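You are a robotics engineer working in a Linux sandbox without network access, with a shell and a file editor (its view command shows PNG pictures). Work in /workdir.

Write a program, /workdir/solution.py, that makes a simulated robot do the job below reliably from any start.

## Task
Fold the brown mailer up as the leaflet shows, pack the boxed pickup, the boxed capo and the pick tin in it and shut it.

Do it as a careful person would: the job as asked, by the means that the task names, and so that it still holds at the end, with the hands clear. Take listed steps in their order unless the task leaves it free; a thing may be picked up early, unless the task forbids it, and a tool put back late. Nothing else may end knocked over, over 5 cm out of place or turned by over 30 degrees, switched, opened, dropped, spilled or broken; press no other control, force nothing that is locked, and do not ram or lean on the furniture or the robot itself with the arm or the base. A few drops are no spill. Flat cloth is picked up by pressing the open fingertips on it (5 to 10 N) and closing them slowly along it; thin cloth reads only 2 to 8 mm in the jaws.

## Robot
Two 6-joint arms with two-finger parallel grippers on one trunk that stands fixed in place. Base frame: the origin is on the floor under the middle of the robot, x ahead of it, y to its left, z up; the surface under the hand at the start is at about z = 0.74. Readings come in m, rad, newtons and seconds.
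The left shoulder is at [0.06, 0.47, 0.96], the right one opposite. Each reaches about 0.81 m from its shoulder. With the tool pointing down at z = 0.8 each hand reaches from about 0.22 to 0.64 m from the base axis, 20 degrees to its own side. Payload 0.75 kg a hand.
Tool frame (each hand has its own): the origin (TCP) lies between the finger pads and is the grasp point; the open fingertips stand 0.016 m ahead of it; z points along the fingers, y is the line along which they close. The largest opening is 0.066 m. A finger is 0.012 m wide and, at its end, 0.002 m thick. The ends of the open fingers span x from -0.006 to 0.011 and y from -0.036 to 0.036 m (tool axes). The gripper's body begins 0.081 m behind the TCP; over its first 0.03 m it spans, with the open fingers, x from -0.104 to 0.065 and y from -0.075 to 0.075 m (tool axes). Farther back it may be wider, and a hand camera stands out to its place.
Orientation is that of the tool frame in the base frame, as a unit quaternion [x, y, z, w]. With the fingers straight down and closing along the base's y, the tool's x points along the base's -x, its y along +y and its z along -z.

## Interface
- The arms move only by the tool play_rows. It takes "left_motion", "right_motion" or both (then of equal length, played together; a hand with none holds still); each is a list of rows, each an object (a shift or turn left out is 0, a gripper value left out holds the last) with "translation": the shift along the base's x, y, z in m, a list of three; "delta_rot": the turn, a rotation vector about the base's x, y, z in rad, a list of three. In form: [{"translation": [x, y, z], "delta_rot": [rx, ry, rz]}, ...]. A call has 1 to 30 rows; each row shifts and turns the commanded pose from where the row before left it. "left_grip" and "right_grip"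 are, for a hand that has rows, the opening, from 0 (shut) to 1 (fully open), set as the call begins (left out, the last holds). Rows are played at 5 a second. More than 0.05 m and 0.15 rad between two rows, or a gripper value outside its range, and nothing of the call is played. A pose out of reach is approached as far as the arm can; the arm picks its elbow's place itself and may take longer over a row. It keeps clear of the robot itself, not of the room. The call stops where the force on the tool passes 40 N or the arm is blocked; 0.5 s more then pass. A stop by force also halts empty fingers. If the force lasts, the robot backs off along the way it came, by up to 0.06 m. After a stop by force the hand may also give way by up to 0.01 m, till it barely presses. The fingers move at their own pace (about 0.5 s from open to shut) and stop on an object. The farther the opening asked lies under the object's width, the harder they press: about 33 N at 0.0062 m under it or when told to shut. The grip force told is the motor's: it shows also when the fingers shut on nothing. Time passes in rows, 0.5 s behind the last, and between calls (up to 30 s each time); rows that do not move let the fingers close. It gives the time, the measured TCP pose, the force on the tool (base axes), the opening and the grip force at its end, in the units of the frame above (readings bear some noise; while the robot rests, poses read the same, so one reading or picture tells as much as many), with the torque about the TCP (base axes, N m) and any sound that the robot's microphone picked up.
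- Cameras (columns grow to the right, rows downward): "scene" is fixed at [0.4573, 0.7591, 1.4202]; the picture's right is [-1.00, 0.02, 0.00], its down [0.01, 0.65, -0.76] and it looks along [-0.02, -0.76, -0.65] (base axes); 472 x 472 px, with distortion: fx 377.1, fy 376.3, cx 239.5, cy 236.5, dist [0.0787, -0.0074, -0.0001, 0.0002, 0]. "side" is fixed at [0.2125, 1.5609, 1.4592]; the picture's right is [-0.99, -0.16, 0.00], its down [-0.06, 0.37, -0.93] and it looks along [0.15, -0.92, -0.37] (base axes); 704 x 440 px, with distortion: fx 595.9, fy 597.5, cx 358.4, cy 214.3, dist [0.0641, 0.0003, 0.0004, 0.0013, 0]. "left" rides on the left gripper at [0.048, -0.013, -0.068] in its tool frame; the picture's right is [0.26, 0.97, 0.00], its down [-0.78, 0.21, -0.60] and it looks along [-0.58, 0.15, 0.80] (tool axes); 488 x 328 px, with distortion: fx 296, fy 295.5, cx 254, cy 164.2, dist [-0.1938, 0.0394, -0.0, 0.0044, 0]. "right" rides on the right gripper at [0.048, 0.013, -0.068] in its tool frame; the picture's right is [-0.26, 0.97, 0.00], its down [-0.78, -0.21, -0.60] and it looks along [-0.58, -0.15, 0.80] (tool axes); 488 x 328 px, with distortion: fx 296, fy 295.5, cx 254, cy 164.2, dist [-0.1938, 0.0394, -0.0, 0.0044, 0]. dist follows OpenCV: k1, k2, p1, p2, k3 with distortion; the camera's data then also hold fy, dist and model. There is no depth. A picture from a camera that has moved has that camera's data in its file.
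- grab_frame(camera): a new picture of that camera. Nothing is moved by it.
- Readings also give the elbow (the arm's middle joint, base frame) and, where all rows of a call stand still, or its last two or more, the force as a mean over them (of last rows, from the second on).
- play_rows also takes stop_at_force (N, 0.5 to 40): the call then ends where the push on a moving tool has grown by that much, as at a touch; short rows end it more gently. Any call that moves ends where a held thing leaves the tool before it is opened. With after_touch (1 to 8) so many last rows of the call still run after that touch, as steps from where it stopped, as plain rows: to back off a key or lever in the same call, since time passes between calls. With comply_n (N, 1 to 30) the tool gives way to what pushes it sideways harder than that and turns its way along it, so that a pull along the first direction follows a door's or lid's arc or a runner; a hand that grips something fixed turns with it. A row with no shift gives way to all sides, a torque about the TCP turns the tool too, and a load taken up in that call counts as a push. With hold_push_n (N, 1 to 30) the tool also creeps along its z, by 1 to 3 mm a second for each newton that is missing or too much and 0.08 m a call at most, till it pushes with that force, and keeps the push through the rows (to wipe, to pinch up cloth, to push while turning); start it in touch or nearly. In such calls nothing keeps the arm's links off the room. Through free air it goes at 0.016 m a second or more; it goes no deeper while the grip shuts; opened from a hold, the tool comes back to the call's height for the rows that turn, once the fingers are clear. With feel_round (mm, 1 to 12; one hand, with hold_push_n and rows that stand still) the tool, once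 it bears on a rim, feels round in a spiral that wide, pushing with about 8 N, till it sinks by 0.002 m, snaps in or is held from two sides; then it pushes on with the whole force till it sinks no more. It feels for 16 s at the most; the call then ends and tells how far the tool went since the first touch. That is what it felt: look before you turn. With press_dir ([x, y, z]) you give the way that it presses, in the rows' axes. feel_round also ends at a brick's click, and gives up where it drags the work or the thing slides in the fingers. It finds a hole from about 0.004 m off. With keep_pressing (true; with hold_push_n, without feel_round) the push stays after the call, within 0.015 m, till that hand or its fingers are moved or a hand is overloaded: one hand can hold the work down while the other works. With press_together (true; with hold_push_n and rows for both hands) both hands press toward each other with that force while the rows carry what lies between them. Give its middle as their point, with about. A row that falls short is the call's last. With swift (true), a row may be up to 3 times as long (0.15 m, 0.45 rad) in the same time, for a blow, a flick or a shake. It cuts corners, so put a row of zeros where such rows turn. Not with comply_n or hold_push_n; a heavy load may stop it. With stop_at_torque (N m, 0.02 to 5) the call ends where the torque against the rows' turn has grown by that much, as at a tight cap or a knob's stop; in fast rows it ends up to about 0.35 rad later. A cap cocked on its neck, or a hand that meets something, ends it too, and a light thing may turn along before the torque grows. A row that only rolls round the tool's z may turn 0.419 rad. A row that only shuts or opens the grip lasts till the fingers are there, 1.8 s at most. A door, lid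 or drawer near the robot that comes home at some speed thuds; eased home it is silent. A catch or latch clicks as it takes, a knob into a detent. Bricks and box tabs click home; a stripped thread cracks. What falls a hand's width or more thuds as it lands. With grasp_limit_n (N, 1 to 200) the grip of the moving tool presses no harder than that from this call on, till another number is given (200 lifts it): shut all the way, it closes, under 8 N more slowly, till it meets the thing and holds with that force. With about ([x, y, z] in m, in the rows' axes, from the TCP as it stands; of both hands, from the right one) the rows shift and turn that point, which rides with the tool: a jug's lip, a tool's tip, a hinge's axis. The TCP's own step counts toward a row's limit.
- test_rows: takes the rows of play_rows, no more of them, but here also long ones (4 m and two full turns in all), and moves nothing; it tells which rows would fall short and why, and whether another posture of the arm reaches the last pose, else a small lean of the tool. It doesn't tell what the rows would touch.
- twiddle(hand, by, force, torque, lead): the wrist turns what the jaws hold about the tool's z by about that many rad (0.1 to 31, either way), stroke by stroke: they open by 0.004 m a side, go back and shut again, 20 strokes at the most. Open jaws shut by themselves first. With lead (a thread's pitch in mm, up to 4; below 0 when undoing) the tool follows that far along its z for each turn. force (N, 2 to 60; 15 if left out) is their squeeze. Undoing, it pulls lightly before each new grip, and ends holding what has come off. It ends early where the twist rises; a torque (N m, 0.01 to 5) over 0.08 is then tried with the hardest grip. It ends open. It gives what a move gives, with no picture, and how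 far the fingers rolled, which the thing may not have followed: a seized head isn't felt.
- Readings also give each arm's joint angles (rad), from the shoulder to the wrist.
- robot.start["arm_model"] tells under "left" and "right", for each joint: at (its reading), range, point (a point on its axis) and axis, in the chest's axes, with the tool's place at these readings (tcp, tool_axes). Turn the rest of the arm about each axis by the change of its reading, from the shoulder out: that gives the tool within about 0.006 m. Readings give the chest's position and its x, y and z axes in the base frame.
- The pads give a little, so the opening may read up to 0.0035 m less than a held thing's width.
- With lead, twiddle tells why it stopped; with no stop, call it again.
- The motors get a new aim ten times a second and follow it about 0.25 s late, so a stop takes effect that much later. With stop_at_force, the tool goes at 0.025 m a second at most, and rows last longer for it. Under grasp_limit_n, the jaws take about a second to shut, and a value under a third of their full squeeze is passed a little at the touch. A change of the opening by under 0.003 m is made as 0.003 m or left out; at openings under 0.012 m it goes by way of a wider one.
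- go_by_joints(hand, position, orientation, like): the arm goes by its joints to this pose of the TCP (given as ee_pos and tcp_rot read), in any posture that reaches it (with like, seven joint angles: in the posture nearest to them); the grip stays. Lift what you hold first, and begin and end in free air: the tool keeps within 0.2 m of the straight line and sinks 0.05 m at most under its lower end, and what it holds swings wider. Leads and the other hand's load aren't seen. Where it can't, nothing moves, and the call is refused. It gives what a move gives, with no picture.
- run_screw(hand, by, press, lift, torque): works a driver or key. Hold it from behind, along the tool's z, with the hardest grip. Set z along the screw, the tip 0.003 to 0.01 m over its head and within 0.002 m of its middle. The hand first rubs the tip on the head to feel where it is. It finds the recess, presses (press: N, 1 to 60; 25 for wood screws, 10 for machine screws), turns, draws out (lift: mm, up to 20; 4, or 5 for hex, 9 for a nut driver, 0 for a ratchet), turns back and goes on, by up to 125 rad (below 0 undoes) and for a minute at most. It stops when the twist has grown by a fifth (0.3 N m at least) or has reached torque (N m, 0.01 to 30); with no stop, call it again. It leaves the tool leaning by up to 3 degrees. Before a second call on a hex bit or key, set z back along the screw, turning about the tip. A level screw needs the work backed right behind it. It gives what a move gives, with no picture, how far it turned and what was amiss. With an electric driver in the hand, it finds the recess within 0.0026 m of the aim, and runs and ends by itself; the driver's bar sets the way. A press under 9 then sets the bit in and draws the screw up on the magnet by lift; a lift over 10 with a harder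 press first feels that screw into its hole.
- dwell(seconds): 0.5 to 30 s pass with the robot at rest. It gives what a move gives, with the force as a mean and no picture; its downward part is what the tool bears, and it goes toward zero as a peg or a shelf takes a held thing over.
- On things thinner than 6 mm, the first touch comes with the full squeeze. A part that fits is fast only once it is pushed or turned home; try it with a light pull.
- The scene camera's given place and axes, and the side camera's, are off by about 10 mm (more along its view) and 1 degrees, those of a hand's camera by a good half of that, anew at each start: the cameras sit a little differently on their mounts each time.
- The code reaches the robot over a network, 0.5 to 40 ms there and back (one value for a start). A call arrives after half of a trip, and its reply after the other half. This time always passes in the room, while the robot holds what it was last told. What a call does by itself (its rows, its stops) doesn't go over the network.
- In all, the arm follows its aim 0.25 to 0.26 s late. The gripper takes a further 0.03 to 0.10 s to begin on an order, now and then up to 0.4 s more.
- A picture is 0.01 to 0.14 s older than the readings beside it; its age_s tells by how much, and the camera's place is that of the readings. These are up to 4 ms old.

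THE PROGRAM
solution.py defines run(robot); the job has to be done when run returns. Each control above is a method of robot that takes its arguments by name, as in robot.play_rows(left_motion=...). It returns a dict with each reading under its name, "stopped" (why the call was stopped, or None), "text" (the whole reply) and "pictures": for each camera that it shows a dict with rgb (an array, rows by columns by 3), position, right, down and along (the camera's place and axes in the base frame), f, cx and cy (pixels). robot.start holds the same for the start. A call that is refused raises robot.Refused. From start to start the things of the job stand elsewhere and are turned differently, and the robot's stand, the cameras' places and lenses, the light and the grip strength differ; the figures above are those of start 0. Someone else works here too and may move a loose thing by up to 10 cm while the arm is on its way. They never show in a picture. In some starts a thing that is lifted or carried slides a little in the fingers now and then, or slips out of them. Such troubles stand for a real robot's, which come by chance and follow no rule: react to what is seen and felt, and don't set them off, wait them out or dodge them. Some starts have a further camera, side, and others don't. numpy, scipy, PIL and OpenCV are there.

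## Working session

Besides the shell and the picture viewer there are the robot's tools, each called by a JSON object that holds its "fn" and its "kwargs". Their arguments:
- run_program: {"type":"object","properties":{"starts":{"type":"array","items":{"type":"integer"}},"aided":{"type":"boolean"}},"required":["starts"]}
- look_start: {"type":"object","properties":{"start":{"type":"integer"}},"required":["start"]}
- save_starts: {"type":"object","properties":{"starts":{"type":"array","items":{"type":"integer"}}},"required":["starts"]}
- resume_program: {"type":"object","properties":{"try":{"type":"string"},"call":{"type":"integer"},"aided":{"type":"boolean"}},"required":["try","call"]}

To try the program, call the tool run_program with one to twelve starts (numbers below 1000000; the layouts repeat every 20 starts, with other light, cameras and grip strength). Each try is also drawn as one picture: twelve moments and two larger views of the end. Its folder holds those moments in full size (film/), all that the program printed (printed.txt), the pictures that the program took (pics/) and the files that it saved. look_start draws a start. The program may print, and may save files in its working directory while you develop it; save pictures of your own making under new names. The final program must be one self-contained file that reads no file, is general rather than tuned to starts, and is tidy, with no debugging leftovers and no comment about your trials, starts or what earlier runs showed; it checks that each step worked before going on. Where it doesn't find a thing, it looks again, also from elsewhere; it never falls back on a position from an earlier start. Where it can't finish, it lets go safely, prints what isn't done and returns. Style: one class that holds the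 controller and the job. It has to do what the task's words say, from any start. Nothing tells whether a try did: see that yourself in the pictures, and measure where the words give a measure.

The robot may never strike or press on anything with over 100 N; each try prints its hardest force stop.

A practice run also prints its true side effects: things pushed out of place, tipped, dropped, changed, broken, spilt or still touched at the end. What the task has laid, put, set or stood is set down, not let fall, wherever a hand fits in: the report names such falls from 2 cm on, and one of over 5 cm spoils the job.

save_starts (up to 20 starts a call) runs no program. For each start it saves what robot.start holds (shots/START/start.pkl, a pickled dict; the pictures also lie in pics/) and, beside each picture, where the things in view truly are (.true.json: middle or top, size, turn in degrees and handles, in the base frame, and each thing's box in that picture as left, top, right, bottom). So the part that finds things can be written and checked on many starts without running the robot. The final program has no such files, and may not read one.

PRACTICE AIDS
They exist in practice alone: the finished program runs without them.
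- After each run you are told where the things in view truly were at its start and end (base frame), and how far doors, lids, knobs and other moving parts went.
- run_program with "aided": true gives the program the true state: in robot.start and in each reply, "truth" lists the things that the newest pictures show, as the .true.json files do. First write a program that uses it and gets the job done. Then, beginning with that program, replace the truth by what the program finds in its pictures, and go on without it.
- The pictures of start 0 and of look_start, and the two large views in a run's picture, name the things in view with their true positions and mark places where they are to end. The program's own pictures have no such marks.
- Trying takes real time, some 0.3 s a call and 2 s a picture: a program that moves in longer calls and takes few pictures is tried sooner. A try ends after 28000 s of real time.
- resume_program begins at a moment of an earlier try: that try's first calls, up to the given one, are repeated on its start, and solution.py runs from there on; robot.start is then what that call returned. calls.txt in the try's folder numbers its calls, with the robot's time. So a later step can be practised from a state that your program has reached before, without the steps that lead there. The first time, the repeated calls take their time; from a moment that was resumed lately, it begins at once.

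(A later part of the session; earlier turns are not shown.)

{"fn": "run_program", "kwargs": {"starts": [402,406,511,518,519,605,613,607,610,604,609,614], "aided": true}}

```text
start 402: the program ran to its end; ended at 2075 s after 1304 calls; force stops 0; side effects: none; picture: runs/072_start402/film.png
truly, at the start (base frame, m): brown mailer middle [0.291, 0.113, 0.741], turned -57.0 degrees; boxed pickup middle [0.605, -0.084, 0.76], turned 132.0 degrees; brown mailer inside top [0.294, 0.115, 0.743], turned -57.0 degrees; boxed capo middle [0.491, -0.187, 0.758], turned 132.0 degrees; pick tin middle [0.548, -0.135, 0.757], turned 132.0 degrees; brown mailer back wall middle [0.371, 0.165, 0.741], turned to -0.0 degrees (shut 90.0, open 0.0); brown mailer lid middle [0.451, 0.216, 0.741], turned to -0.0 degrees (shut 90.0, open 0.0); brown mailer right back ear middle [0.439, 0.057, 0.741], turned to 0.0 degrees (shut 90.0, open 0.0); brown mailer right lid wing middle [0.515, 0.117, 0.741], turned to 0.0 degrees (shut 90.0, open 0.0); brown mailer right outer wall middle [0.366, -0.003, 0.741], turned to 0.0 degrees (shut 90.0, open 0.0); brown mailer left back ear middle [0.301, 0.271, 0.741], turned to 0.0 degrees (shut 90.0, open 0.0); brown mailer right front ear middle [0.28, -0.046, 0.741], turned to -0.0 degrees (shut 90.0, open 0.0); brown mailer right inner wall middle [0.406, -0.066, 0.741], turned to 0.0 degrees (shut 90.0, open 0.0); brown mailer right wall top middle [0.386, -0.035, 0.741], turned to 0.0 degrees (shut 90.0, open 0.0); brown mailer left lid wing middle [0.387, 0.315, 0.741], turned to 0.0 degrees (shut 90.0, open 0.0); brown mailer tuck flap middle [0.527, 0.265, 0.741], turned to -0.0 degrees (shut 90.0, open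 0.0)
truly, at the end (base frame, m): brown mailer middle [0.397, 0.129, 0.741], turned -90.0 degrees; boxed pickup middle [0.403, 0.12, 0.754], turned -180.0 degrees; brown mailer inside top [0.401, 0.129, 0.743], turned -90.0 degrees; boxed capo middle [0.403, 0.067, 0.752], turned 178.0 degrees; pick tin middle [0.404, 0.184, 0.751], turned -178.0 degrees; brown mailer left wall top middle [0.398, 0.229, 0.811], turned to 81.0 degrees (shut 90.0, open 0.0); brown mailer left outer wall middle [0.398, 0.233, 0.776], turned to 89.7 degrees (shut 90.0, open 0.0); brown mailer left front ear middle [0.363, 0.229, 0.775], turned to 89.6 degrees (shut 90.0, open 0.0); brown mailer left inner wall middle [0.398, 0.226, 0.778], turned to 98.3 degrees (shut 90.0, open 0.0); brown mailer left lid wing middle [0.398, 0.218, 0.783], turned to 97.6 degrees (shut 90.0, open 0.0); brown mailer left back ear middle [0.431, 0.229, 0.774], turned to 89.6 degrees (shut 90.0, open 0.0); mailer leaflet middle [0.591, 0.484, 0.873], turned -43.0 degrees; brown mailer lid middle [0.398, 0.129, 0.808], turned to 91.1 degrees (shut 90.0, open 0.0); brown mailer front wall middle [0.336, 0.129, 0.776], turned to 89.2 degrees (shut 90.0, open 0.0); brown mailer tuck flap middle [0.339, 0.129, 0.775], turned to 88.5 degrees (shut 90.0, open 0.0); red goods board middle [0.55, -0.133, 0.744], turned 132.0 degrees
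truly, parts that move: brown mailer back wall turns from 90 (shut) to 0 (open) degrees: -0 at the start, -0.5 to 92.2 on the way, 91.1 at the end; brown mailer lid turns from 90 (shut) to 0 (open) degrees: -0 at the start, -3.3 to 91.1 on the way, 91.1 at the end; brown mailer right back ear turns from 90 (shut) to 0 (open) degrees: 0 at the start, 0 to 155.4 on the way, 89.5 at the end; brown mailer right lid wing turns from 90 (shut) to 0 (open) degrees: 0 at the start, -2.5 to 163.8 on the way, 97.2 at the end; brown mailer right outer wall turns from 90 (shut) to 0 (open) degrees: 0 at the start, 0 to 90.2 on the way, 89.6 at the end; brown mailer left back ear turns from 90 (shut) to 0 (open) degrees: 0 at the start, 0 to 152.1 on the way, 89.6 at the end; brown mailer right front ear turns from 90 (shut) to 0 (open) degrees: -0 at the start, -36.2 to 144.9 on the way, 89.5 at the end; brown mailer right inner wall turns from 90 (shut) to 0 (open) degrees: 0 at the start, -1.3 to 110.7 on the way, 94.3 at the end
TROUBLE 861 the boxed pickup was out of reach ['pack', 'pick']
TROUBLE 931 something is in the way beside the boxed pickup ['pack', 'pick']
TROUBLE 1019 something is in the way beside the boxed capo ['pack', 'pick']
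last done: shutting the lid cpu 61

start 406: the program ran to its end; ended at 1707 s after 1096 calls; force stops 0; side effects: none; picture: runs/072_start406/film.png
truly, at the start (base frame, m): brown mailer middle [0.294, 0.084, 0.741], turned -115.0 degrees; boxed pickup middle [0.313, -0.288, 0.76], turned -73.0 degrees; brown mailer inside top [0.298, 0.082, 0.743], turned -115.0 degrees; boxed capo middle [0.461, -0.244, 0.758], turned -73.0 degrees; pick tin middle [0.387, -0.266, 0.757], turned -73.0 degrees; brown mailer back wall middle [0.381, 0.043, 0.741], turned to -0.0 degrees (shut 90.0, open 0.0); red goods board middle [0.385, -0.267, 0.744], turned -73.0 degrees; orange jack plug middle [0.552, -0.246, 0.756], turned -179.0 degrees; brown mailer right back ear middle [0.326, -0.072, 0.741], turned to 0.0 degrees (shut 90.0, open 0.0); orange patch cord middle [0.569, -0.364, 0.752]; brown mailer lid middle [0.466, 0.003, 0.741], turned to -0.0 degrees (shut 90.0, open 0.0); brown mailer left back ear middle [0.434, 0.159, 0.741], turned to 0.0 degrees (shut 90.0, open 0.0); orange jack plug middle [0.586, -0.246, 0.756], turned -180.0 degrees; brown mailer right outer wall middle [0.235, -0.041, 0.741], turned to 0.0 degrees (shut 90.0, open 0.0); brown mailer right lid wing middle [0.417, -0.104, 0.741], turned to 0.0 degrees (shut 90.0, open 0.0); brown mailer left outer wall middle [0.353, 0.209, 0.741], turned to 0.0 degrees (shut 90.0, open 0.0)
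truly, at the end (base frame, m): brown mailer middle [0.382, 0.125, 0.741], turned -91.0 degrees; boxed pickup middle [0.389, 0.121, 0.754], turned 178.0 degrees; brown mailer inside top [0.386, 0.125, 0.743], turned -91.0 degrees; boxed capo middle [0.388, 0.069, 0.752], turned 179.0 degrees; pick tin middle [0.384, 0.18, 0.751], turned -178.0 degrees; red goods board middle [0.385, -0.267, 0.744], turned -73.0 degrees; brown mailer left wall top middle [0.383, 0.225, 0.811], turned to 81.6 degrees (shut 90.0, open 0.0); brown mailer left outer wall middle [0.383, 0.229, 0.776], turned to 89.7 degrees (shut 90.0, open 0.0); brown mailer left front ear middle [0.349, 0.226, 0.775], turned to 89.6 degrees (shut 90.0, open 0.0); brown mailer left inner wall middle [0.383, 0.222, 0.778], turned to 97.7 degrees (shut 90.0, open 0.0); brown mailer left lid wing middle [0.384, 0.216, 0.782], turned to 92.9 degrees (shut 90.0, open 0.0); brown mailer left back ear middle [0.416, 0.225, 0.774], turned to 89.6 degrees (shut 90.0, open 0.0); orange jack plug middle [0.552, -0.246, 0.756], turned -179.0 degrees; orange patch cord middle [0.569, -0.364, 0.752]; orange jack plug middle [0.586, -0.246, 0.756], turned -180.0 degrees; brown mailer lid middle [0.382, 0.125, 0.808], turned to 91.1 degrees (shut 90.0, open 0.0)
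truly, parts that move: brown mailer back wall turns from 90 (shut) to 0 (open) degrees: -0 at the start, -0.5 to 92.2 on the way, 91.1 at the end; brown mailer right back ear turns from 90 (shut) to 0 (open) degrees: 0 at the start, 0 to 149.5 on the way, 89.6 at the end; brown mailer lid turns from 90 (shut) to 0 (open) degrees: -0 at the start, -2.7 to 91.1 on the way, 91.1 at the end; brown mailer left back ear turns from 90 (shut) to 0 (open) degrees: 0 at the start, 0 to 151.5 on the way, 89.6 at the end; brown mailer right outer wall turns from 90 (shut) to 0 (open) degrees: 0 at the start, 0 to 90.3 on the way, 89.6 at the end; brown mailer right lid wing turns from 90 (shut) to 0 (open) degrees: 0 at the start, -2.5 to 160.6 on the way, 95.4 at the end; brown mailer left outer wall turns from 90 (shut) to 0 (open) degrees: 0 at the start, -0.1 to 90.4 on the way, 89.7 at the end; brown mailer left inner wall turns from 90 (shut) to 0 (open) degrees: 0 at the start, 0 to 110.5 on the way, 97.7 at the end
TROUBLE 394 the right top panel stands at 6 degrees ['right_hook', 'fold_up', 'expect']
last done: shutting the lid cpu 51

start 511: the program ran to its end; ended at 3006 s after 2243 calls; force stops 1, the hardest at 40 N; side effects: none; picture: runs/072_start511/film.png
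truly, at the start (base frame, m): brown mailer middle [0.321, 0.233, 0.741], turned -106.0 degrees; boxed pickup middle [0.342, -0.241, 0.76], turned -25.0 degrees; brown mailer inside top [0.325, 0.232, 0.743], turned -106.0 degrees; boxed capo middle [0.406, -0.101, 0.758], turned -25.0 degrees; pick tin middle [0.374, -0.171, 0.757], turned -25.0 degrees; brown mailer back wall middle [0.413, 0.206, 0.741], turned to -0.0 degrees (shut 90.0, open 0.0); brown mailer left back ear middle [0.448, 0.329, 0.741], turned to 0.0 degrees (shut 90.0, open 0.0); red goods board middle [0.373, -0.173, 0.744], turned -25.0 degrees; brown mailer left outer wall middle [0.36, 0.366, 0.741], turned to 0.0 degrees (shut 90.0, open 0.0); brown mailer lid middle [0.503, 0.18, 0.741], turned to -0.0 degrees (shut 90.0, open 0.0); brown mailer left lid wing middle [0.537, 0.292, 0.741], turned to 0.0 degrees (shut 90.0, open 0.0); brown mailer left wall top middle [0.371, 0.402, 0.741], turned to 0.0 degrees (shut 90.0, open 0.0); brown mailer left inner wall middle [0.381, 0.438, 0.741], turned to 0.0 degrees (shut 90.0, open 0.0); brown mailer right back ear middle [0.375, 0.084, 0.741], turned to 0.0 degrees (shut 90.0, open 0.0); brown mailer front wall middle [0.229, 0.261, 0.741], turned to 0.0 degrees (shut 90.0, open 0.0); brown mailer left front ear middle [0.266, 0.383, 0.741], turned to -0.0 degrees (shut 90.0, open 0.0)
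truly, at the end (base frame, m): brown mailer middle [0.342, 0.084, 0.803], turned -42.0 degrees; boxed pickup middle [0.342, -0.241, 0.76], turned -25.0 degrees; brown mailer inside top [0.343, 0.085, 0.799], turned -42.0 degrees; boxed capo middle [0.406, -0.101, 0.758], turned -25.0 degrees; pick tin middle [0.374, -0.171, 0.757], turned -25.0 degrees; brown mailer left wall top middle [0.313, 0.203, 0.803], turned to 81.1 degrees (shut 90.0, open 0.0); brown mailer left front ear middle [0.289, 0.176, 0.838], turned to 89.5 degrees (shut 90.0, open 0.0); brown mailer left outer wall middle [0.287, 0.179, 0.803], turned to 89.7 degrees (shut 90.0, open 0.0); brown mailer left lid wing middle [0.34, 0.259, 0.742], turned to 0.1 degrees (shut 90.0, open 0.0); brown mailer left inner wall middle [0.294, 0.175, 0.803], turned to 98.2 degrees (shut 90.0, open 0.0); brown mailer front wall middle [0.364, 0.109, 0.866], turned to 88.1 degrees (shut 90.0, open 0.0); red goods board middle [0.373, -0.173, 0.744], turned -25.0 degrees; brown mailer left back ear middle [0.289, 0.176, 0.769], turned to 89.6 degrees (shut 90.0, open 0.0); brown mailer tuck flap middle [0.488, 0.248, 0.742], turned to 0.2 degrees (shut 90.0, open 0.0); brown mailer lid middle [0.428, 0.181, 0.742], turned to 0.2 degrees (shut 90.0, open 0.0); brown mailer back wall middle [0.365, 0.11, 0.741], turned to 89.7 degrees (shut 90.0, open 0.0)
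truly, parts that move: brown mailer back wall turns from 90 (shut) to 0 (open) degrees: -0 at the start, -0.5 to 92.2 on the way, 89.7 at the end; brown mailer left back ear turns from 90 (shut) to 0 (open) degrees: 0 at the start, 0 to 152.3 on the way, 89.6 at the end; brown mailer left outer wall turns from 90 (shut) to 0 (open) degrees: 0 at the start, -0.1 to 90.4 on the way, 89.7 at the end; brown mailer lid turns from 90 (shut) to 0 (open) degrees: -0 at the start, -1 to 5.8 on the way, 0.2 at the end; brown mailer left lid wing turns from 90 (shut) to 0 (open) degrees: 0 at the start, 0 to 0.4 on the way, 0.1 at the end; brown mailer left wall top turns from 90 (shut) to 0 (open) degrees: 0 at the start, 0 to 155.4 on the way, 81.1 at the end; brown mailer left inner wall turns from 90 (shut) to 0 (open) degrees: 0 at the start, -1.4 to 109.4 on the way, 98.2 at the end; brown mailer right back ear turns from 90 (shut) to 0 (open) degrees: 0 at the start, 0 to 153.4 on the way, 88.6 at the end
TROUBLE 783 the inner wall did not come home ['right_side', 'roll', 'latch', 'latch']
WRONG 799 False {'right top': 108} {'right top': 43} [-0.  1.  0.]
WRONG 818 False {'right top': 108} {'right top': 39} [ 0.  4. -0.]
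WRONG 828 False {'right top': 108} {'right top': 34} [-1.  2. -0.]
WRONG 846 False {'right top': 108} {'right top': 29} [-3.  3.  1.]
TROUBLE 1157 the inner wall did not come home ['right_side', 'roll', 'latch', 'latch']
TROUBLE 1194 the mailer is not to be seen ['look', 'look']
TROUBLE 1234 the mailer is not to be seen ['look', 'look']
TROUBLE 1740 the inner wall did not come home ['right_side', 'roll', 'latch', 'latch']
WRONG 1980 False {'right top': 60} {'right top': 82} [3. 1. 0.]
WRONG 1987 False {'right top': 60} {'right top': 82} [ 3. -0.  0.]
WRONG 2023 False {'right top': 60} {'right top': 82} [1. 1. 0.]
TROUBLE 2093 the mailer is not to be seen ['left_side', 'look', 'look']
WRONG 2129 False {'right outer': 50, 'right top': 34, 'right inner': 74} {'right outer': 90, 'right top': 82, 'right inner': 98} [-36. -29. -89.]
TROUBLE 2131 the right hand cannot reach [208. -59. 784.] ['left_side', 'bring_by_wall', 'hold_wall', 'pinch']
WRONG 2166 False {'right outer': 50, 'right top': 34, 'right inner': 74} {'right outer': 90, 'right top': 82, 'right inner': 98} [  63. -241.  -75.]
TROUBLE 2171 the right hand missed the card ['left_side', 'bring_by_wall', 'hold_wall', 'pinch']
WRONG 2185 False {'right outer': 50, 'right top': 34, 'right inner': 73, 'floor': 90} {'right outer': 90, 'right top': 82, 'right inner': 98, 'floor': 0} [  11. -309.  -73.]
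TROUBLE 2190 the right hand missed the card ['left_side', 'bring_by_wall', 'hold_wall', 'pinch']
WRONG 2206 False {'right outer': 50, 'right top': 34, 'right inner': 73, 'floor': 90} {'right outer': 90, 'right top': 82, 'right inner': 98, 'floor': 0} [  15. -299.  -72.]
TROUBLE 2211 the right hand missed the card ['left_side', 'bring_by_wall', 'hold_wall', 'pinch']
WRONG 2225 False {'right outer': 50, 'right top': 34, 'right inner': 73, 'floor': 90} {'right outer': 90, 'right top': 82, 'right inner': 98, 'floor': 0} [  14. -302.  -72.]
TROUBLE 2230 the right hand missed the card ['left_side', 'bring_by_wall', 'hold_wall', 'pinch']
last done: folding the left front ear cpu 349

start 518: the program ran to its end; ended at 1694 s after 1060 calls; force stops 0; side effects: none; picture: runs/072_start518/film.png
truly, at the start (base frame, m): brown mailer middle [0.353, 0.311, 0.741], turned -102.0 degrees; boxed pickup middle [0.402, -0.142, 0.76], turned 80.0 degrees; brown mailer inside top [0.357, 0.31, 0.743], turned -102.0 degrees; boxed capo middle [0.25, -0.116, 0.758], turned 80.0 degrees; pick tin middle [0.326, -0.129, 0.757], turned 80.0 degrees; brown mailer left back ear middle [0.472, 0.416, 0.741], turned to 0.0 degrees (shut 90.0, open 0.0); brown mailer left outer wall middle [0.382, 0.446, 0.741], turned to 0.0 degrees (shut 90.0, open 0.0); brown mailer back wall middle [0.447, 0.291, 0.741], turned to -0.0 degrees (shut 90.0, open 0.0); brown mailer left wall top middle [0.39, 0.483, 0.741], turned to 0.0 degrees (shut 90.0, open 0.0); brown mailer left lid wing middle [0.564, 0.386, 0.741], turned to 0.0 degrees (shut 90.0, open 0.0); brown mailer left inner wall middle [0.398, 0.52, 0.741], turned to 0.0 degrees (shut 90.0, open 0.0); red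 goods board middle [0.328, -0.129, 0.744], turned 80.0 degrees; brown mailer lid middle [0.539, 0.271, 0.741], turned to -0.0 degrees (shut 90.0, open 0.0); brown mailer left front ear middle [0.287, 0.456, 0.741], turned to -0.0 degrees (shut 90.0, open 0.0); brown mailer front wall middle [0.259, 0.331, 0.741], turned to 0.0 degrees (shut 90.0, open 0.0); brown mailer right inner wall middle [0.308, 0.103, 0.741], turned to 0.0 degrees (shut 90.0, open 0.0)
truly, at the end (base frame, m): brown mailer middle [0.384, 0.132, 0.741], turned -90.0 degrees; boxed pickup middle [0.39, 0.129, 0.754], turned -1.0 degrees; brown mailer inside top [0.388, 0.132, 0.743], turned -90.0 degrees; boxed capo middle [0.383, 0.071, 0.752], turned 179.0 degrees; pick tin middle [0.381, 0.187, 0.751], turned -176.0 degrees; brown mailer left wall top middle [0.384, 0.232, 0.811], turned to 82.1 degrees (shut 90.0, open 0.0); brown mailer left outer wall middle [0.384, 0.235, 0.776], turned to 89.7 degrees (shut 90.0, open 0.0); brown mailer left front ear middle [0.35, 0.232, 0.775], turned to 89.6 degrees (shut 90.0, open 0.0); brown mailer left inner wall middle [0.384, 0.228, 0.777], turned to 97.3 degrees (shut 90.0, open 0.0); brown mailer left lid wing middle [0.385, 0.22, 0.783], turned to 97.4 degrees (shut 90.0, open 0.0); brown mailer left back ear middle [0.418, 0.232, 0.774], turned to 89.6 degrees (shut 90.0, open 0.0); red goods board middle [0.328, -0.129, 0.744], turned 80.0 degrees; brown mailer lid middle [0.384, 0.132, 0.808], turned to 91.1 degrees (shut 90.0, open 0.0); brown mailer front wall middle [0.322, 0.132, 0.776], turned to 89.2 degrees (shut 90.0, open 0.0); brown mailer tuck flap middle [0.325, 0.132, 0.775], turned to 88.5 degrees (shut 90.0, open 0.0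); brown mailer back wall middle [0.445, 0.131, 0.776], turned to 91.1 degrees (shut 90.0, open 0.0)
truly, parts that move: brown mailer left back ear turns from 90 (shut) to 0 (open) degrees: 0 at the start, 0 to 152.4 on the way, 89.6 at the end; brown mailer left outer wall turns from 90 (shut) to 0 (open) degrees: 0 at the start, -0.1 to 90.4 on the way, 89.7 at the end; brown mailer back wall turns from 90 (shut) to 0 (open) degrees: -0 at the start, -0.5 to 92.2 on the way, 91.1 at the end; brown mailer left wall top turns from 90 (shut) to 0 (open) degrees: 0 at the start, 0 to 156.2 on the way, 82.1 at the end; brown mailer left lid wing turns from 90 (shut) to 0 (open) degrees: 0 at the start, 0 to 164 on the way, 97.4 at the end; brown mailer left inner wall turns from 90 (shut) to 0 (open) degrees: 0 at the start, -0.7 to 109.9 on the way, 97.3 at the end; brown mailer lid turns from 90 (shut) to 0 (open) degrees: -0 at the start, -2.7 to 91.1 on the way, 91.1 at the end; brown mailer left front ear turns from 90 (shut) to 0 (open) degrees: -0 at the start, -28.4 to 146.4 on the way, 89.6 at the end
last done: shutting the lid cpu 54

start 519: the program ran to its end; ended at 1698 s after 1042 calls; force stops 0; side effects: none; picture: runs/072_start519/film.png
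truly, at the start (base frame, m): brown mailer middle [0.287, 0.144, 0.741], turned -56.0 degrees; boxed pickup middle [0.311, -0.176, 0.76], turned -110.0 degrees; brown mailer inside top [0.291, 0.146, 0.743], turned -56.0 degrees; boxed capo middle [0.457, -0.227, 0.758], turned -110.0 degrees; pick tin middle [0.384, -0.201, 0.757], turned -110.0 degrees; brown mailer back wall middle [0.367, 0.198, 0.741], turned to -0.0 degrees (shut 90.0, open 0.0); brown mailer right outer wall middle [0.365, 0.03, 0.741], turned to 0.0 degrees (shut 90.0, open 0.0); brown mailer right back ear middle [0.437, 0.092, 0.741], turned to 0.0 degrees (shut 90.0, open 0.0); brown mailer front wall middle [0.208, 0.09, 0.741], turned to 0.0 degrees (shut 90.0, open 0.0); brown mailer right wall top middle [0.386, -0.001, 0.741], turned to 0.0 degrees (shut 90.0, open 0.0); brown mailer right front ear middle [0.281, -0.015, 0.741], turned to -0.0 degrees (shut 90.0, open 0.0); brown mailer lid middle [0.445, 0.251, 0.741], turned to -0.0 degrees (shut 90.0, open 0.0); brown mailer left outer wall middle [0.21, 0.258, 0.741], turned to 0.0 degrees (shut 90.0, open 0.0); brown mailer left back ear middle [0.294, 0.303, 0.741], turned to 0.0 degrees (shut 90.0, open 0.0); brown mailer right lid wing middle [0.511, 0.154, 0.741], turned to 0.0 degrees (shut 90.0, open 0.0); red goods board middle [0.382, -0.201, 0.744], turned -110.0 degrees
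truly, at the end (base frame, m): brown mailer middle [0.385, 0.131, 0.741], turned -91.0 degrees; boxed pickup middle [0.387, 0.128, 0.754], turned -2.0 degrees; brown mailer inside top [0.389, 0.131, 0.743], turned -91.0 degrees; boxed capo middle [0.393, 0.072, 0.752], turned 179.0 degrees; pick tin middle [0.388, 0.185, 0.751], turned 1.0 degrees; brown mailer left wall top middle [0.387, 0.231, 0.811], turned to 81.2 degrees (shut 90.0, open 0.0); red goods board middle [0.382, -0.2, 0.744], turned -110.0 degrees; brown mailer left outer wall middle [0.387, 0.234, 0.776], turned to 89.7 degrees (shut 90.0, open 0.0); brown mailer left front ear middle [0.353, 0.231, 0.775], turned to 89.6 degrees (shut 90.0, open 0.0); brown mailer left inner wall middle [0.387, 0.227, 0.778], turned to 98.1 degrees (shut 90.0, open 0.0); brown mailer left lid wing middle [0.387, 0.219, 0.783], turned to 97.3 degrees (shut 90.0, open 0.0); brown mailer left back ear middle [0.42, 0.23, 0.774], turned to 89.6 degrees (shut 90.0, open 0.0); orange patch cord middle [0.569, -0.264, 0.752]; orange jack plug middle [0.552, -0.146, 0.756], turned -179.0 degrees; brown mailer lid middle [0.386, 0.131, 0.808], turned to 91.1 degrees (shut 90.0, open 0.0); brown mailer front wall middle [0.323, 0.132, 0.776], turned to 89.2 degrees (shut 90.0, open 0.0)
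truly, parts that move: brown mailer back wall turns from 90 (shut) to 0 (open) degrees: -0 at the start, -0.5 to 91.9 on the way, 91.1 at the end; brown mailer right outer wall turns from 90 (shut) to 0 (open) degrees: 0 at the start, 0 to 90.3 on the way, 89.6 at the end; brown mailer right back ear turns from 90 (shut) to 0 (open) degrees: 0 at the start, 0 to 151.3 on the way, 89.6 at the end; brown mailer front wall turns from 90 (shut) to 0 (open) degrees: 0 at the start, 0 to 146.8 on the way, 89.2 at the end; brown mailer right wall top turns from 90 (shut) to 0 (open) degrees: 0 at the start, 0 to 155.5 on the way, 84.8 at the end; brown mailer right front ear turns from 90 (shut) to 0 (open) degrees: -0 at the start, -27.9 to 145.8 on the way, 89.5 at the end; brown mailer lid turns from 90 (shut) to 0 (open) degrees: -0 at the start, -2.9 to 91.1 on the way, 91.1 at the end; brown mailer left outer wall turns from 90 (shut) to 0 (open) degrees: 0 at the start, -0.1 to 90.4 on the way, 89.7 at the end
last done: shutting the lid cpu 52

start 605: the program ran to its end; ended at 2293 s after 1515 calls; force stops 0; side effects: none; picture: runs/072_start605/film.png
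truly, at the start (base frame, m): brown mailer middle [0.307, 0.24, 0.741], turned -77.0 degrees; boxed pickup middle [0.345, -0.133, 0.76], turned -132.0 degrees; brown mailer inside top [0.311, 0.241, 0.743], turned -77.0 degrees; boxed capo middle [0.46, -0.235, 0.758], turned -132.0 degrees; pick tin middle [0.403, -0.184, 0.757], turned -132.0 degrees; brown mailer right outer wall middle [0.338, 0.105, 0.741], turned to 0.0 degrees (shut 90.0, open 0.0); brown mailer right wall top middle [0.346, 0.068, 0.741], turned to 0.0 degrees (shut 90.0, open 0.0); brown mailer right front ear middle [0.243, 0.095, 0.741], turned to -0.0 degrees (shut 90.0, open 0.0); brown mailer right back ear middle [0.428, 0.136, 0.741], turned to 0.0 degrees (shut 90.0, open 0.0); brown mailer right inner wall middle [0.354, 0.032, 0.741], turned to 0.0 degrees (shut 90.0, open 0.0); brown mailer front wall middle [0.214, 0.219, 0.741], turned to 0.0 degrees (shut 90.0, open 0.0); brown mailer back wall middle [0.401, 0.261, 0.741], turned to -0.0 degrees (shut 90.0, open 0.0); red goods board middle [0.401, -0.183, 0.744], turned -132.0 degrees; brown mailer right lid wing middle [0.519, 0.166, 0.741], turned to 0.0 degrees (shut 90.0, open 0.0); brown mailer lid middle [0.493, 0.281, 0.741], turned to -0.0 degrees (shut 90.0, open 0.0); brown mailer left outer wall middle [0.277, 0.374, 0.741], turned to 0.0 degrees (shut 90.0, open 0.0)
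truly, at the end (base frame, m): brown mailer middle [0.457, 0.111, 0.741], turned -98.0 degrees; boxed pickup middle [0.446, 0.101, 0.754], turned -9.0 degrees; brown mailer inside top [0.461, 0.11, 0.743], turned -98.0 degrees; boxed capo middle [0.443, 0.052, 0.752], turned -8.0 degrees; pick tin middle [0.45, 0.163, 0.751], turned -6.0 degrees; red goods board middle [0.402, -0.183, 0.744], turned -132.0 degrees; brown mailer left lid wing middle [0.465, 0.2, 0.82], turned to 95.6 degrees (shut 90.0, open 0.0); brown mailer left wall top middle [0.471, 0.21, 0.811], turned to 82.2 degrees (shut 90.0, open 0.0); brown mailer left front ear middle [0.438, 0.215, 0.774], turned to 89.6 degrees (shut 90.0, open 0.0); brown mailer left outer wall middle [0.472, 0.213, 0.776], turned to 89.7 degrees (shut 90.0, open 0.0); brown mailer left inner wall middle [0.471, 0.206, 0.777], turned to 97.1 degrees (shut 90.0, open 0.0); brown mailer tuck flap middle [0.387, 0.121, 0.862], turned to 52.3 degrees (shut 90.0, open 0.0); brown mailer left back ear middle [0.504, 0.205, 0.774], turned to 89.6 degrees (shut 90.0, open 0.0); brown mailer lid middle [0.466, 0.11, 0.842], turned to 57.4 degrees (shut 90.0, open 0.0); brown mailer front wall middle [0.397, 0.12, 0.776], turned to 91.0 degrees (shut 90.0, open 0.0); orange patch cord middle [0.619, -0.264, 0.752]
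truly, parts that move: brown mailer right outer wall turns from 90 (shut) to 0 (open) degrees: 0 at the start, 0 to 90.3 on the way, 89.6 at the end; brown mailer right wall top turns from 90 (shut) to 0 (open) degrees: 0 at the start, 0 to 156.9 on the way, 85.9 at the end; brown mailer right front ear turns from 90 (shut) to 0 (open) degrees: -0 at the start, -27.9 to 143.3 on the way, 89.6 at the end; brown mailer right back ear turns from 90 (shut) to 0 (open) degrees: 0 at the start, 0 to 150.4 on the way, 89.6 at the end; brown mailer right inner wall turns from 90 (shut) to 0 (open) degrees: 0 at the start, -5.3 to 110.4 on the way, 93.5 at the end; brown mailer front wall turns from 90 (shut) to 0 (open) degrees: 0 at the start, 0 to 147.1 on the way, 91 at the end; brown mailer back wall turns from 90 (shut) to 0 (open) degrees: -0 at the start, -0.5 to 92.2 on the way, 91.1 at the end; brown mailer right lid wing turns from 90 (shut) to 0 (open) degrees: 0 at the start, -2.5 to 166.8 on the way, 98.6 at the end
TROUBLE 412 the right top panel stands at 4 degrees ['right_hook', 'fold_up', 'expect']
TROUBLE 1102 the lid does not stay down ['lid']
TROUBLE 1183 the lid does not stay down ['lid']
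TROUBLE 1262 the lid does not stay down ['lid']
TROUBLE 1342 the lid does not stay down ['lid']
TROUBLE 1422 the lid does not stay down ['lid']
TROUBLE 1502 the lid does not stay down ['lid']
last done: folding the right wing cpu 71

start 613: the program ran to its end; ended at 2212 s after 1448 calls; force stops 0; side effects: none; picture: runs/072_start613/film.png
truly, at the start (base frame, m): brown mailer middle [0.318, 0.037, 0.741], turned -68.0 degrees; boxed pickup middle [0.357, -0.29, 0.76], turned -87.0 degrees; brown mailer inside top [0.321, 0.038, 0.743], turned -68.0 degrees; boxed capo middle [0.511, -0.283, 0.758], turned -87.0 degrees; pick tin middle [0.434, -0.286, 0.757], turned -87.0 degrees; brown mailer back wall middle [0.407, 0.073, 0.741], turned to -0.0 degrees (shut 90.0, open 0.0); brown mailer front wall middle [0.229, 0.001, 0.741], turned to 0.0 degrees (shut 90.0, open 0.0); brown mailer right outer wall middle [0.369, -0.091, 0.741], turned to 0.0 degrees (shut 90.0, open 0.0); brown mailer right back ear middle [0.453, -0.046, 0.741], turned to 0.0 degrees (shut 90.0, open 0.0); brown mailer left back ear middle [0.358, 0.191, 0.741], turned to 0.0 degrees (shut 90.0, open 0.0); brown mailer left outer wall middle [0.266, 0.165, 0.741], turned to 0.0 degrees (shut 90.0, open 0.0); brown mailer lid middle [0.495, 0.108, 0.741], turned to -0.0 degrees (shut 90.0, open 0.0); brown mailer right wall top middle [0.383, -0.126, 0.741], turned to 0.0 degrees (shut 90.0, open 0.0); brown mailer right front ear middle [0.277, -0.117, 0.741], turned to -0.0 degrees (shut 90.0, open 0.0); brown mailer left front ear middle [0.182, 0.12, 0.741], turned to -0.0 degrees (shut 90.0, open 0.0); brown mailer left wall top middle [0.252,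 0.2, 0.741], turned to 0.0 degrees (shut 90.0, open 0.0)
truly, at the end (base frame, m): brown mailer middle [0.395, 0.13, 0.741], turned -91.0 degrees; boxed pickup middle [0.401, 0.119, 0.754], turned -175.0 degrees; brown mailer inside top [0.399, 0.13, 0.743], turned -91.0 degrees; boxed capo middle [0.404, 0.07, 0.752], turned 179.0 degrees; pick tin middle [0.387, 0.184, 0.751], turned 4.0 degrees; red goods board middle [0.419, -0.287, 0.744], turned -88.0 degrees; brown mailer left wall top middle [0.397, 0.23, 0.811], turned to 82.1 degrees (shut 90.0, open 0.0); brown mailer left front ear middle [0.363, 0.23, 0.775], turned to 89.6 degrees (shut 90.0, open 0.0); brown mailer left outer wall middle [0.397, 0.233, 0.776], turned to 89.7 degrees (shut 90.0, open 0.0); brown mailer left inner wall middle [0.397, 0.226, 0.777], turned to 97.3 degrees (shut 90.0, open 0.0); brown mailer left lid wing middle [0.398, 0.218, 0.783], turned to 97.6 degrees (shut 90.0, open 0.0); brown mailer left back ear middle [0.43, 0.229, 0.774], turned to 89.6 degrees (shut 90.0, open 0.0); brown mailer lid middle [0.395, 0.13, 0.808], turned to 91.1 degrees (shut 90.0, open 0.0); orange jack plug middle [0.602, -0.246, 0.756], turned -179.0 degrees; brown mailer front wall middle [0.333, 0.131, 0.776], turned to 89.2 degrees (shut 90.0, open 0.0); brown mailer tuck flap middle [0.336, 0.131, 0.775], turned to 88.5 degrees (shut 90.0, open 0.0)
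truly, parts that move: brown mailer back wall turns from 90 (shut) to 0 (open) degrees: -0 at the start, -0.6 to 92.2 on the way, 91.1 at the end; brown mailer front wall turns from 90 (shut) to 0 (open) degrees: 0 at the start, 0 to 145.1 on the way, 89.2 at the end; brown mailer right outer wall turns from 90 (shut) to 0 (open) degrees: 0 at the start, 0 to 90.5 on the way, 89.6 at the end; brown mailer right back ear turns from 90 (shut) to 0 (open) degrees: 0 at the start, 0 to 155.2 on the way, 89.6 at the end; brown mailer left back ear turns from 90 (shut) to 0 (open) degrees: 0 at the start, 0 to 149.2 on the way, 89.6 at the end; brown mailer left outer wall turns from 90 (shut) to 0 (open) degrees: 0 at the start, 0 to 90.4 on the way, 89.7 at the end; brown mailer lid turns from 90 (shut) to 0 (open) degrees: -0 at the start, -2.9 to 91.1 on the way, 91.1 at the end; brown mailer right wall top turns from 90 (shut) to 0 (open) degrees: 0 at the start, 0 to 156.1 on the way, 85.2 at the end
TROUBLE 277 the right back ear panel stands at 4 degrees ['right_back_ear', 'fold_up', 'expect']
TROUBLE 502 the edge did not come up ['left_hook', 'fold_up', 'fold_flat', 'catch_edge']
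TROUBLE 715 the right top panel stands at 6 degrees ['right_hook', 'fold_up', 'expect']
last done: shutting the lid cpu 60

start 607: the program ran to its end; ended at 2497 s after 1517 calls; force stops 1, the hardest at 40 N; side effects: none; picture: runs/072_start607/film.png
truly, at the start (base frame, m): brown mailer middle [0.291, 0.181, 0.741], turned -77.0 degrees; boxed pickup middle [0.328, -0.203, 0.76], turned -51.0 degrees; brown mailer inside top [0.295, 0.182, 0.743], turned -77.0 degrees; boxed capo middle [0.449, -0.107, 0.758], turned -51.0 degrees; pick tin middle [0.389, -0.155, 0.757], turned -51.0 degrees; red goods board middle [0.387, -0.156, 0.744], turned -51.0 degrees; brown mailer right inner wall middle [0.34, -0.027, 0.741], turned to 0.0 degrees (shut 90.0, open 0.0); brown mailer right wall top middle [0.331, 0.009, 0.741], turned to 0.0 degrees (shut 90.0, open 0.0); brown mailer back wall middle [0.384, 0.203, 0.741], turned to -0.0 degrees (shut 90.0, open 0.0); brown mailer right outer wall middle [0.322, 0.046, 0.741], turned to 0.0 degrees (shut 90.0, open 0.0); brown mailer right back ear middle [0.412, 0.078, 0.741], turned to 0.0 degrees (shut 90.0, open 0.0); brown mailer front wall middle [0.198, 0.159, 0.741], turned to 0.0 degrees (shut 90.0, open 0.0); brown mailer right front ear middle [0.228, 0.035, 0.741], turned to -0.0 degrees (shut 90.0, open 0.0); orange jack plug middle [0.552, -0.146, 0.756], turned -179.0 degrees; brown mailer lid middle [0.476, 0.224, 0.741], turned to -0.0 degrees (shut 90.0, open 0.0); brown mailer left outer wall middle [0.259, 0.315, 0.741], turned to 0.0 degrees (shut 90.0, open 0.0)
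truly, at the end (base frame, m): brown mailer middle [0.499, 0.122, 0.741], turned -108.0 degrees; boxed pickup middle [0.503, 0.114, 0.754], turned 166.0 degrees; brown mailer inside top [0.503, 0.121, 0.743], turned -108.0 degrees; boxed capo middle [0.497, 0.062, 0.752], turned 162.0 degrees; pick tin middle [0.544, 0.168, 0.751], turned 162.0 degrees; red goods board middle [0.387, -0.156, 0.744], turned -51.0 degrees; brown mailer tuck flap middle [0.437, 0.143, 0.867], turned to 56.3 degrees (shut 90.0, open 0.0); brown mailer left front ear middle [0.499, 0.228, 0.774], turned to 89.6 degrees (shut 90.0, open 0.0); brown mailer left lid wing middle [0.525, 0.207, 0.824], turned to 97.5 degrees (shut 90.0, open 0.0); brown mailer left wall top middle [0.531, 0.217, 0.811], turned to 82.3 degrees (shut 90.0, open 0.0); orange patch cord middle [0.569, -0.264, 0.752]; orange jack plug middle [0.552, -0.146, 0.756], turned -179.0 degrees; brown mailer left outer wall middle [0.532, 0.221, 0.776], turned to 89.7 degrees (shut 90.0, open 0.0); brown mailer left inner wall middle [0.53, 0.214, 0.777], turned to 97.0 degrees (shut 90.0, open 0.0); brown mailer front wall middle [0.441, 0.142, 0.776], turned to 90.6 degrees (shut 90.0, open 0.0); orange jack plug middle [0.586, -0.146, 0.756], turned -180.0 degrees
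truly, parts that move: brown mailer right inner wall turns from 90 (shut) to 0 (open) degrees: 0 at the start, -1.2 to 112.6 on the way, 97.5 at the end; brown mailer right wall top turns from 90 (shut) to 0 (open) degrees: 0 at the start, 0 to 156.1 on the way, 81.8 at the end; brown mailer back wall turns from 90 (shut) to 0 (open) degrees: -0 at the start, -0.5 to 92.2 on the way, 89.9 at the end; brown mailer right outer wall turns from 90 (shut) to 0 (open) degrees: 0 at the start, 0 to 90.3 on the way, 89.7 at the end; brown mailer right back ear turns from 90 (shut) to 0 (open) degrees: 0 at the start, 0 to 157.1 on the way, 89.6 at the end; brown mailer front wall turns from 90 (shut) to 0 (open) degrees: 0 at the start, 0 to 147.9 on the way, 90.6 at the end; brown mailer right front ear turns from 90 (shut) to 0 (open) degrees: -0 at the start, -31.6 to 146.6 on the way, 89.6 at the end; brown mailer lid turns from 90 (shut) to 0 (open) degrees: -0 at the start, -11.9 to 87.4 on the way, 55.3 at the end
TROUBLE 431 the arm was stopped: stopped in row 14 (left hand): the force on the tool passed its limit at 40 N (the readings are from after the stop); the commanded pose is now the measured one ['right_hook', 'fold_up', 'fold_flat', 'push_over']
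TROUBLE 651 injected ['right_side', 'roll', 'latch']
WRONG 689 False {'right top': 110, 'right outer': 86} {'right top': 50, 'right outer': 43} [1. 3. 0.]
WRONG 709 False {'right top': 106, 'right outer': 86} {'right top': 49, 'right outer': 49} [-1.  4.  0.]
WRONG 722 False {'right top': 106, 'right outer': 86} {'right top': 48, 'right outer': 49} [-2.  2.  1.]
WRONG 734 False {'right top': 106, 'right outer': 86} {'right top': 44, 'right outer': 41} [3. 1. 1.]
WRONG 745 False {'right top': 106, 'right outer': 86} {'right top': 46, 'right outer': 49} [-1. -1.  0.]
WRONG 784 False {'right top': 106, 'right outer': 86} {'right top': 52, 'right outer': 57} [-5.  4.  0.]
WRONG 845 False {} {} [-3. 11.  0.]
TROUBLE 1259 the lid is not to be seen ['lid', 'see_lid']
TROUBLE 1339 the lid does not stay down ['lid']
TROUBLE 1419 the lid does not stay down ['lid']
TROUBLE 1446 the left hand cannot reach [624. 149. 945.] ['lid', 'reopen', 'turn', 'move']
TROUBLE 1474 the left hand cannot reach [622. 149. 945.] ['lid', 'reopen', 'turn', 'move']
TROUBLE 1503 the left hand cannot reach [625. 148. 945.] ['lid', 'reopen', 'turn', 'move']
last done: folding the right wing cpu 228

start 610: the program ran to its end; ended at 1814 s after 1101 calls; force stops 0; side effects: none; picture: runs/072_start610/film.png
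truly, at the start (base frame, m): brown mailer middle [0.364, 0.234, 0.741], turned -77.0 degrees; boxed pickup middle [0.435, -0.225, 0.76], turned 19.0 degrees; brown mailer inside top [0.368, 0.234, 0.743], turned -77.0 degrees; boxed capo middle [0.384, -0.079, 0.758], turned 19.0 degrees; pick tin middle [0.409, -0.152, 0.757], turned 19.0 degrees; red goods board middle [0.41, -0.154, 0.744], turned 19.0 degrees; brown mailer right inner wall middle [0.411, 0.026, 0.741], turned to 0.0 degrees (shut 90.0, open 0.0); brown mailer back wall middle [0.458, 0.255, 0.741], turned to -0.0 degrees (shut 90.0, open 0.0); brown mailer right wall top middle [0.402, 0.062, 0.741], turned to 0.0 degrees (shut 90.0, open 0.0); brown mailer right front ear middle [0.299, 0.088, 0.741], turned to -0.0 degrees (shut 90.0, open 0.0); brown mailer left back ear middle [0.428, 0.379, 0.741], turned to 0.0 degrees (shut 90.0, open 0.0); brown mailer left outer wall middle [0.334, 0.368, 0.741], turned to 0.0 degrees (shut 90.0, open 0.0); brown mailer right outer wall middle [0.394, 0.099, 0.741], turned to 0.0 degrees (shut 90.0, open 0.0); brown mailer front wall middle [0.27, 0.213, 0.741], turned to 0.0 degrees (shut 90.0, open 0.0); brown mailer lid middle [0.55, 0.275, 0.741], turned to -0.0 degrees (shut 90.0, open 0.0); brown mailer left wall top middle [0.325, 0.405, 0.741], turned to 0.0 degrees (shut 90.0, open 0.0)
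truly, at the end (base frame, m): brown mailer middle [0.378, 0.133, 0.741], turned -89.0 degrees; boxed pickup middle [0.38, 0.127, 0.754], turned 178.0 degrees; brown mailer inside top [0.382, 0.133, 0.743], turned -89.0 degrees; boxed capo middle [0.378, 0.075, 0.752], turned -180.0 degrees; pick tin middle [0.374, 0.186, 0.751], turned -177.0 degrees; brown mailer left wall top middle [0.377, 0.233, 0.811], turned to 81.0 degrees (shut 90.0, open 0.0); brown mailer left outer wall middle [0.377, 0.236, 0.776], turned to 89.7 degrees (shut 90.0, open 0.0); brown mailer left front ear middle [0.343, 0.233, 0.775], turned to 89.6 degrees (shut 90.0, open 0.0); brown mailer left inner wall middle [0.377, 0.229, 0.778], turned to 98.3 degrees (shut 90.0, open 0.0); brown mailer left lid wing middle [0.378, 0.221, 0.783], turned to 97.3 degrees (shut 90.0, open 0.0); red goods board middle [0.41, -0.154, 0.744], turned 19.0 degrees; brown mailer left back ear middle [0.411, 0.233, 0.774], turned to 89.6 degrees (shut 90.0, open 0.0); brown mailer lid middle [0.379, 0.133, 0.808], turned to 91.1 degrees (shut 90.0, open 0.0); brown mailer front wall middle [0.317, 0.132, 0.776], turned to 89.2 degrees (shut 90.0, open 0.0); brown mailer tuck flap middle [0.32, 0.132, 0.775], turned to 88.5 degrees (shut 90.0, open 0.0); brown mailer back wall middle [0.439, 0.133, 0.776], turned to 91.1 degrees (shut 90.0, open 0.0)
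truly, parts that move: brown mailer right inner wall turns from 90 (shut) to 0 (open) degrees: 0 at the start, -0.3 to 110.4 on the way, 93.1 at the end; brown mailer back wall turns from 90 (shut) to 0 (open) degrees: -0 at the start, -0.5 to 92.2 on the way, 91.1 at the end; brown mailer right wall top turns from 90 (shut) to 0 (open) degrees: 0 at the start, 0 to 156.2 on the way, 86.3 at the end; brown mailer right front ear turns from 90 (shut) to 0 (open) degrees: -0 at the start, -31.4 to 148.5 on the way, 89.5 at the end; brown mailer left back ear turns from 90 (shut) to 0 (open) degrees: 0 at the start, 0 to 152.6 on the way, 89.6 at the end; brown mailer left outer wall turns from 90 (shut) to 0 (open) degrees: 0 at the start, -0.9 to 90.4 on the way, 89.7 at the end; brown mailer right outer wall turns from 90 (shut) to 0 (open) degrees: 0 at the start, 0 to 90.3 on the way, 89.6 at the end; brown mailer front wall turns from 90 (shut) to 0 (open) degrees: 0 at the start, 0 to 147.9 on the way, 89.2 at the end
last done: shutting the lid cpu 78

start 604: the program ran to its end; ended at 1672 s after 1041 calls; force stops 0; side effects: none; picture: runs/072_start604/film.png
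truly, at the start (base frame, m): brown mailer middle [0.401, 0.32, 0.741], turned -100.0 degrees; boxed pickup middle [0.428, -0.061, 0.76], turned 154.0 degrees; brown mailer inside top [0.405, 0.32, 0.743], turned -100.0 degrees; boxed capo middle [0.361, -0.2, 0.758], turned 154.0 degrees; pick tin middle [0.395, -0.13, 0.757], turned 154.0 degrees; red goods board middle [0.396, -0.129, 0.744], turned 154.0 degrees; brown mailer front wall middle [0.307, 0.337, 0.741], turned to 0.0 degrees (shut 90.0, open 0.0); brown mailer right inner wall middle [0.363, 0.111, 0.741], turned to 0.0 degrees (shut 90.0, open 0.0); brown mailer right front ear middle [0.285, 0.212, 0.741], turned to -0.0 degrees (shut 90.0, open 0.0); brown mailer right outer wall middle [0.377, 0.185, 0.741], turned to 0.0 degrees (shut 90.0, open 0.0); brown mailer back wall middle [0.496, 0.303, 0.741], turned to -0.0 degrees (shut 90.0, open 0.0); brown mailer right wall top middle [0.37, 0.147, 0.741], turned to 0.0 degrees (shut 90.0, open 0.0); brown mailer left front ear middle [0.331, 0.463, 0.741], turned to -0.0 degrees (shut 90.0, open 0.0); brown mailer right back ear middle [0.472, 0.178, 0.741], turned to 0.0 degrees (shut 90.0, open 0.0); brown mailer left outer wall middle [0.426, 0.456, 0.741], turned to 0.0 degrees (shut 90.0, open 0.0); brown mailer left back ear middle [0.517, 0.429, 0.741], turned to 0.0 degrees (shut 90.0, open 0.0)
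truly, at the end (base frame, m): brown mailer middle [0.392, 0.125, 0.741], turned -91.0 degrees; boxed pickup middle [0.397, 0.119, 0.754], turned 177.0 degrees; brown mailer inside top [0.396, 0.125, 0.743], turned -91.0 degrees; boxed capo middle [0.395, 0.067, 0.752], turned -2.0 degrees; pick tin middle [0.394, 0.178, 0.751], turned 1.0 degrees; brown mailer left wall top middle [0.394, 0.225, 0.811], turned to 82.3 degrees (shut 90.0, open 0.0); brown mailer left front ear middle [0.36, 0.226, 0.775], turned to 89.6 degrees (shut 90.0, open 0.0); brown mailer left outer wall middle [0.394, 0.228, 0.776], turned to 89.6 degrees (shut 90.0, open 0.0); brown mailer left inner wall middle [0.394, 0.221, 0.777], turned to 97.0 degrees (shut 90.0, open 0.0); brown mailer left lid wing middle [0.394, 0.213, 0.783], turned to 98.9 degrees (shut 90.0, open 0.0); red goods board middle [0.415, -0.157, 0.744], turned 139.0 degrees; brown mailer left back ear middle [0.427, 0.224, 0.774], turned to 89.6 degrees (shut 90.0, open 0.0); brown mailer lid middle [0.392, 0.125, 0.808], turned to 91.1 degrees (shut 90.0, open 0.0); brown mailer front wall middle [0.33, 0.126, 0.776], turned to 89.2 degrees (shut 90.0, open 0.0); brown mailer tuck flap middle [0.333, 0.126, 0.775], turned to 88.5 degrees (shut 90.0, open 0.0); brown mailer back wall middle [0.452, 0.123, 0.776], turned to 91.1 degrees (shut 90.0, open 0.0)
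truly, parts that move: brown mailer front wall turns from 90 (shut) to 0 (open) degrees: 0 at the start, 0 to 147.7 on the way, 89.2 at the end; brown mailer right inner wall turns from 90 (shut) to 0 (open) degrees: 0 at the start, 0 to 110.5 on the way, 94.1 at the end; brown mailer right front ear turns from 90 (shut) to 0 (open) degrees: -0 at the start, -30.6 to 146.5 on the way, 89.5 at the end; brown mailer right outer wall turns from 90 (shut) to 0 (open) degrees: 0 at the start, 0 to 90.4 on the way, 89.6 at the end; brown mailer back wall turns from 90 (shut) to 0 (open) degrees: -0 at the start, -0.5 to 92.2 on the way, 91.1 at the end; brown mailer right wall top turns from 90 (shut) to 0 (open) degrees: 0 at the start, 0 to 156.2 on the way, 85.3 at the end; brown mailer left front ear turns from 90 (shut) to 0 (open) degrees: -0 at the start, -30.6 to 143.3 on the way, 89.6 at the end; brown mailer right back ear turns from 90 (shut) to 0 (open) degrees: 0 at the start, 0 to 155.6 on the way, 89.6 at the end
last done: shutting the lid cpu 54

start 609: the program ran to its end; ended at 1678 s after 1066 calls; force stops 0; side effects: none; picture: runs/072_start609/film.png
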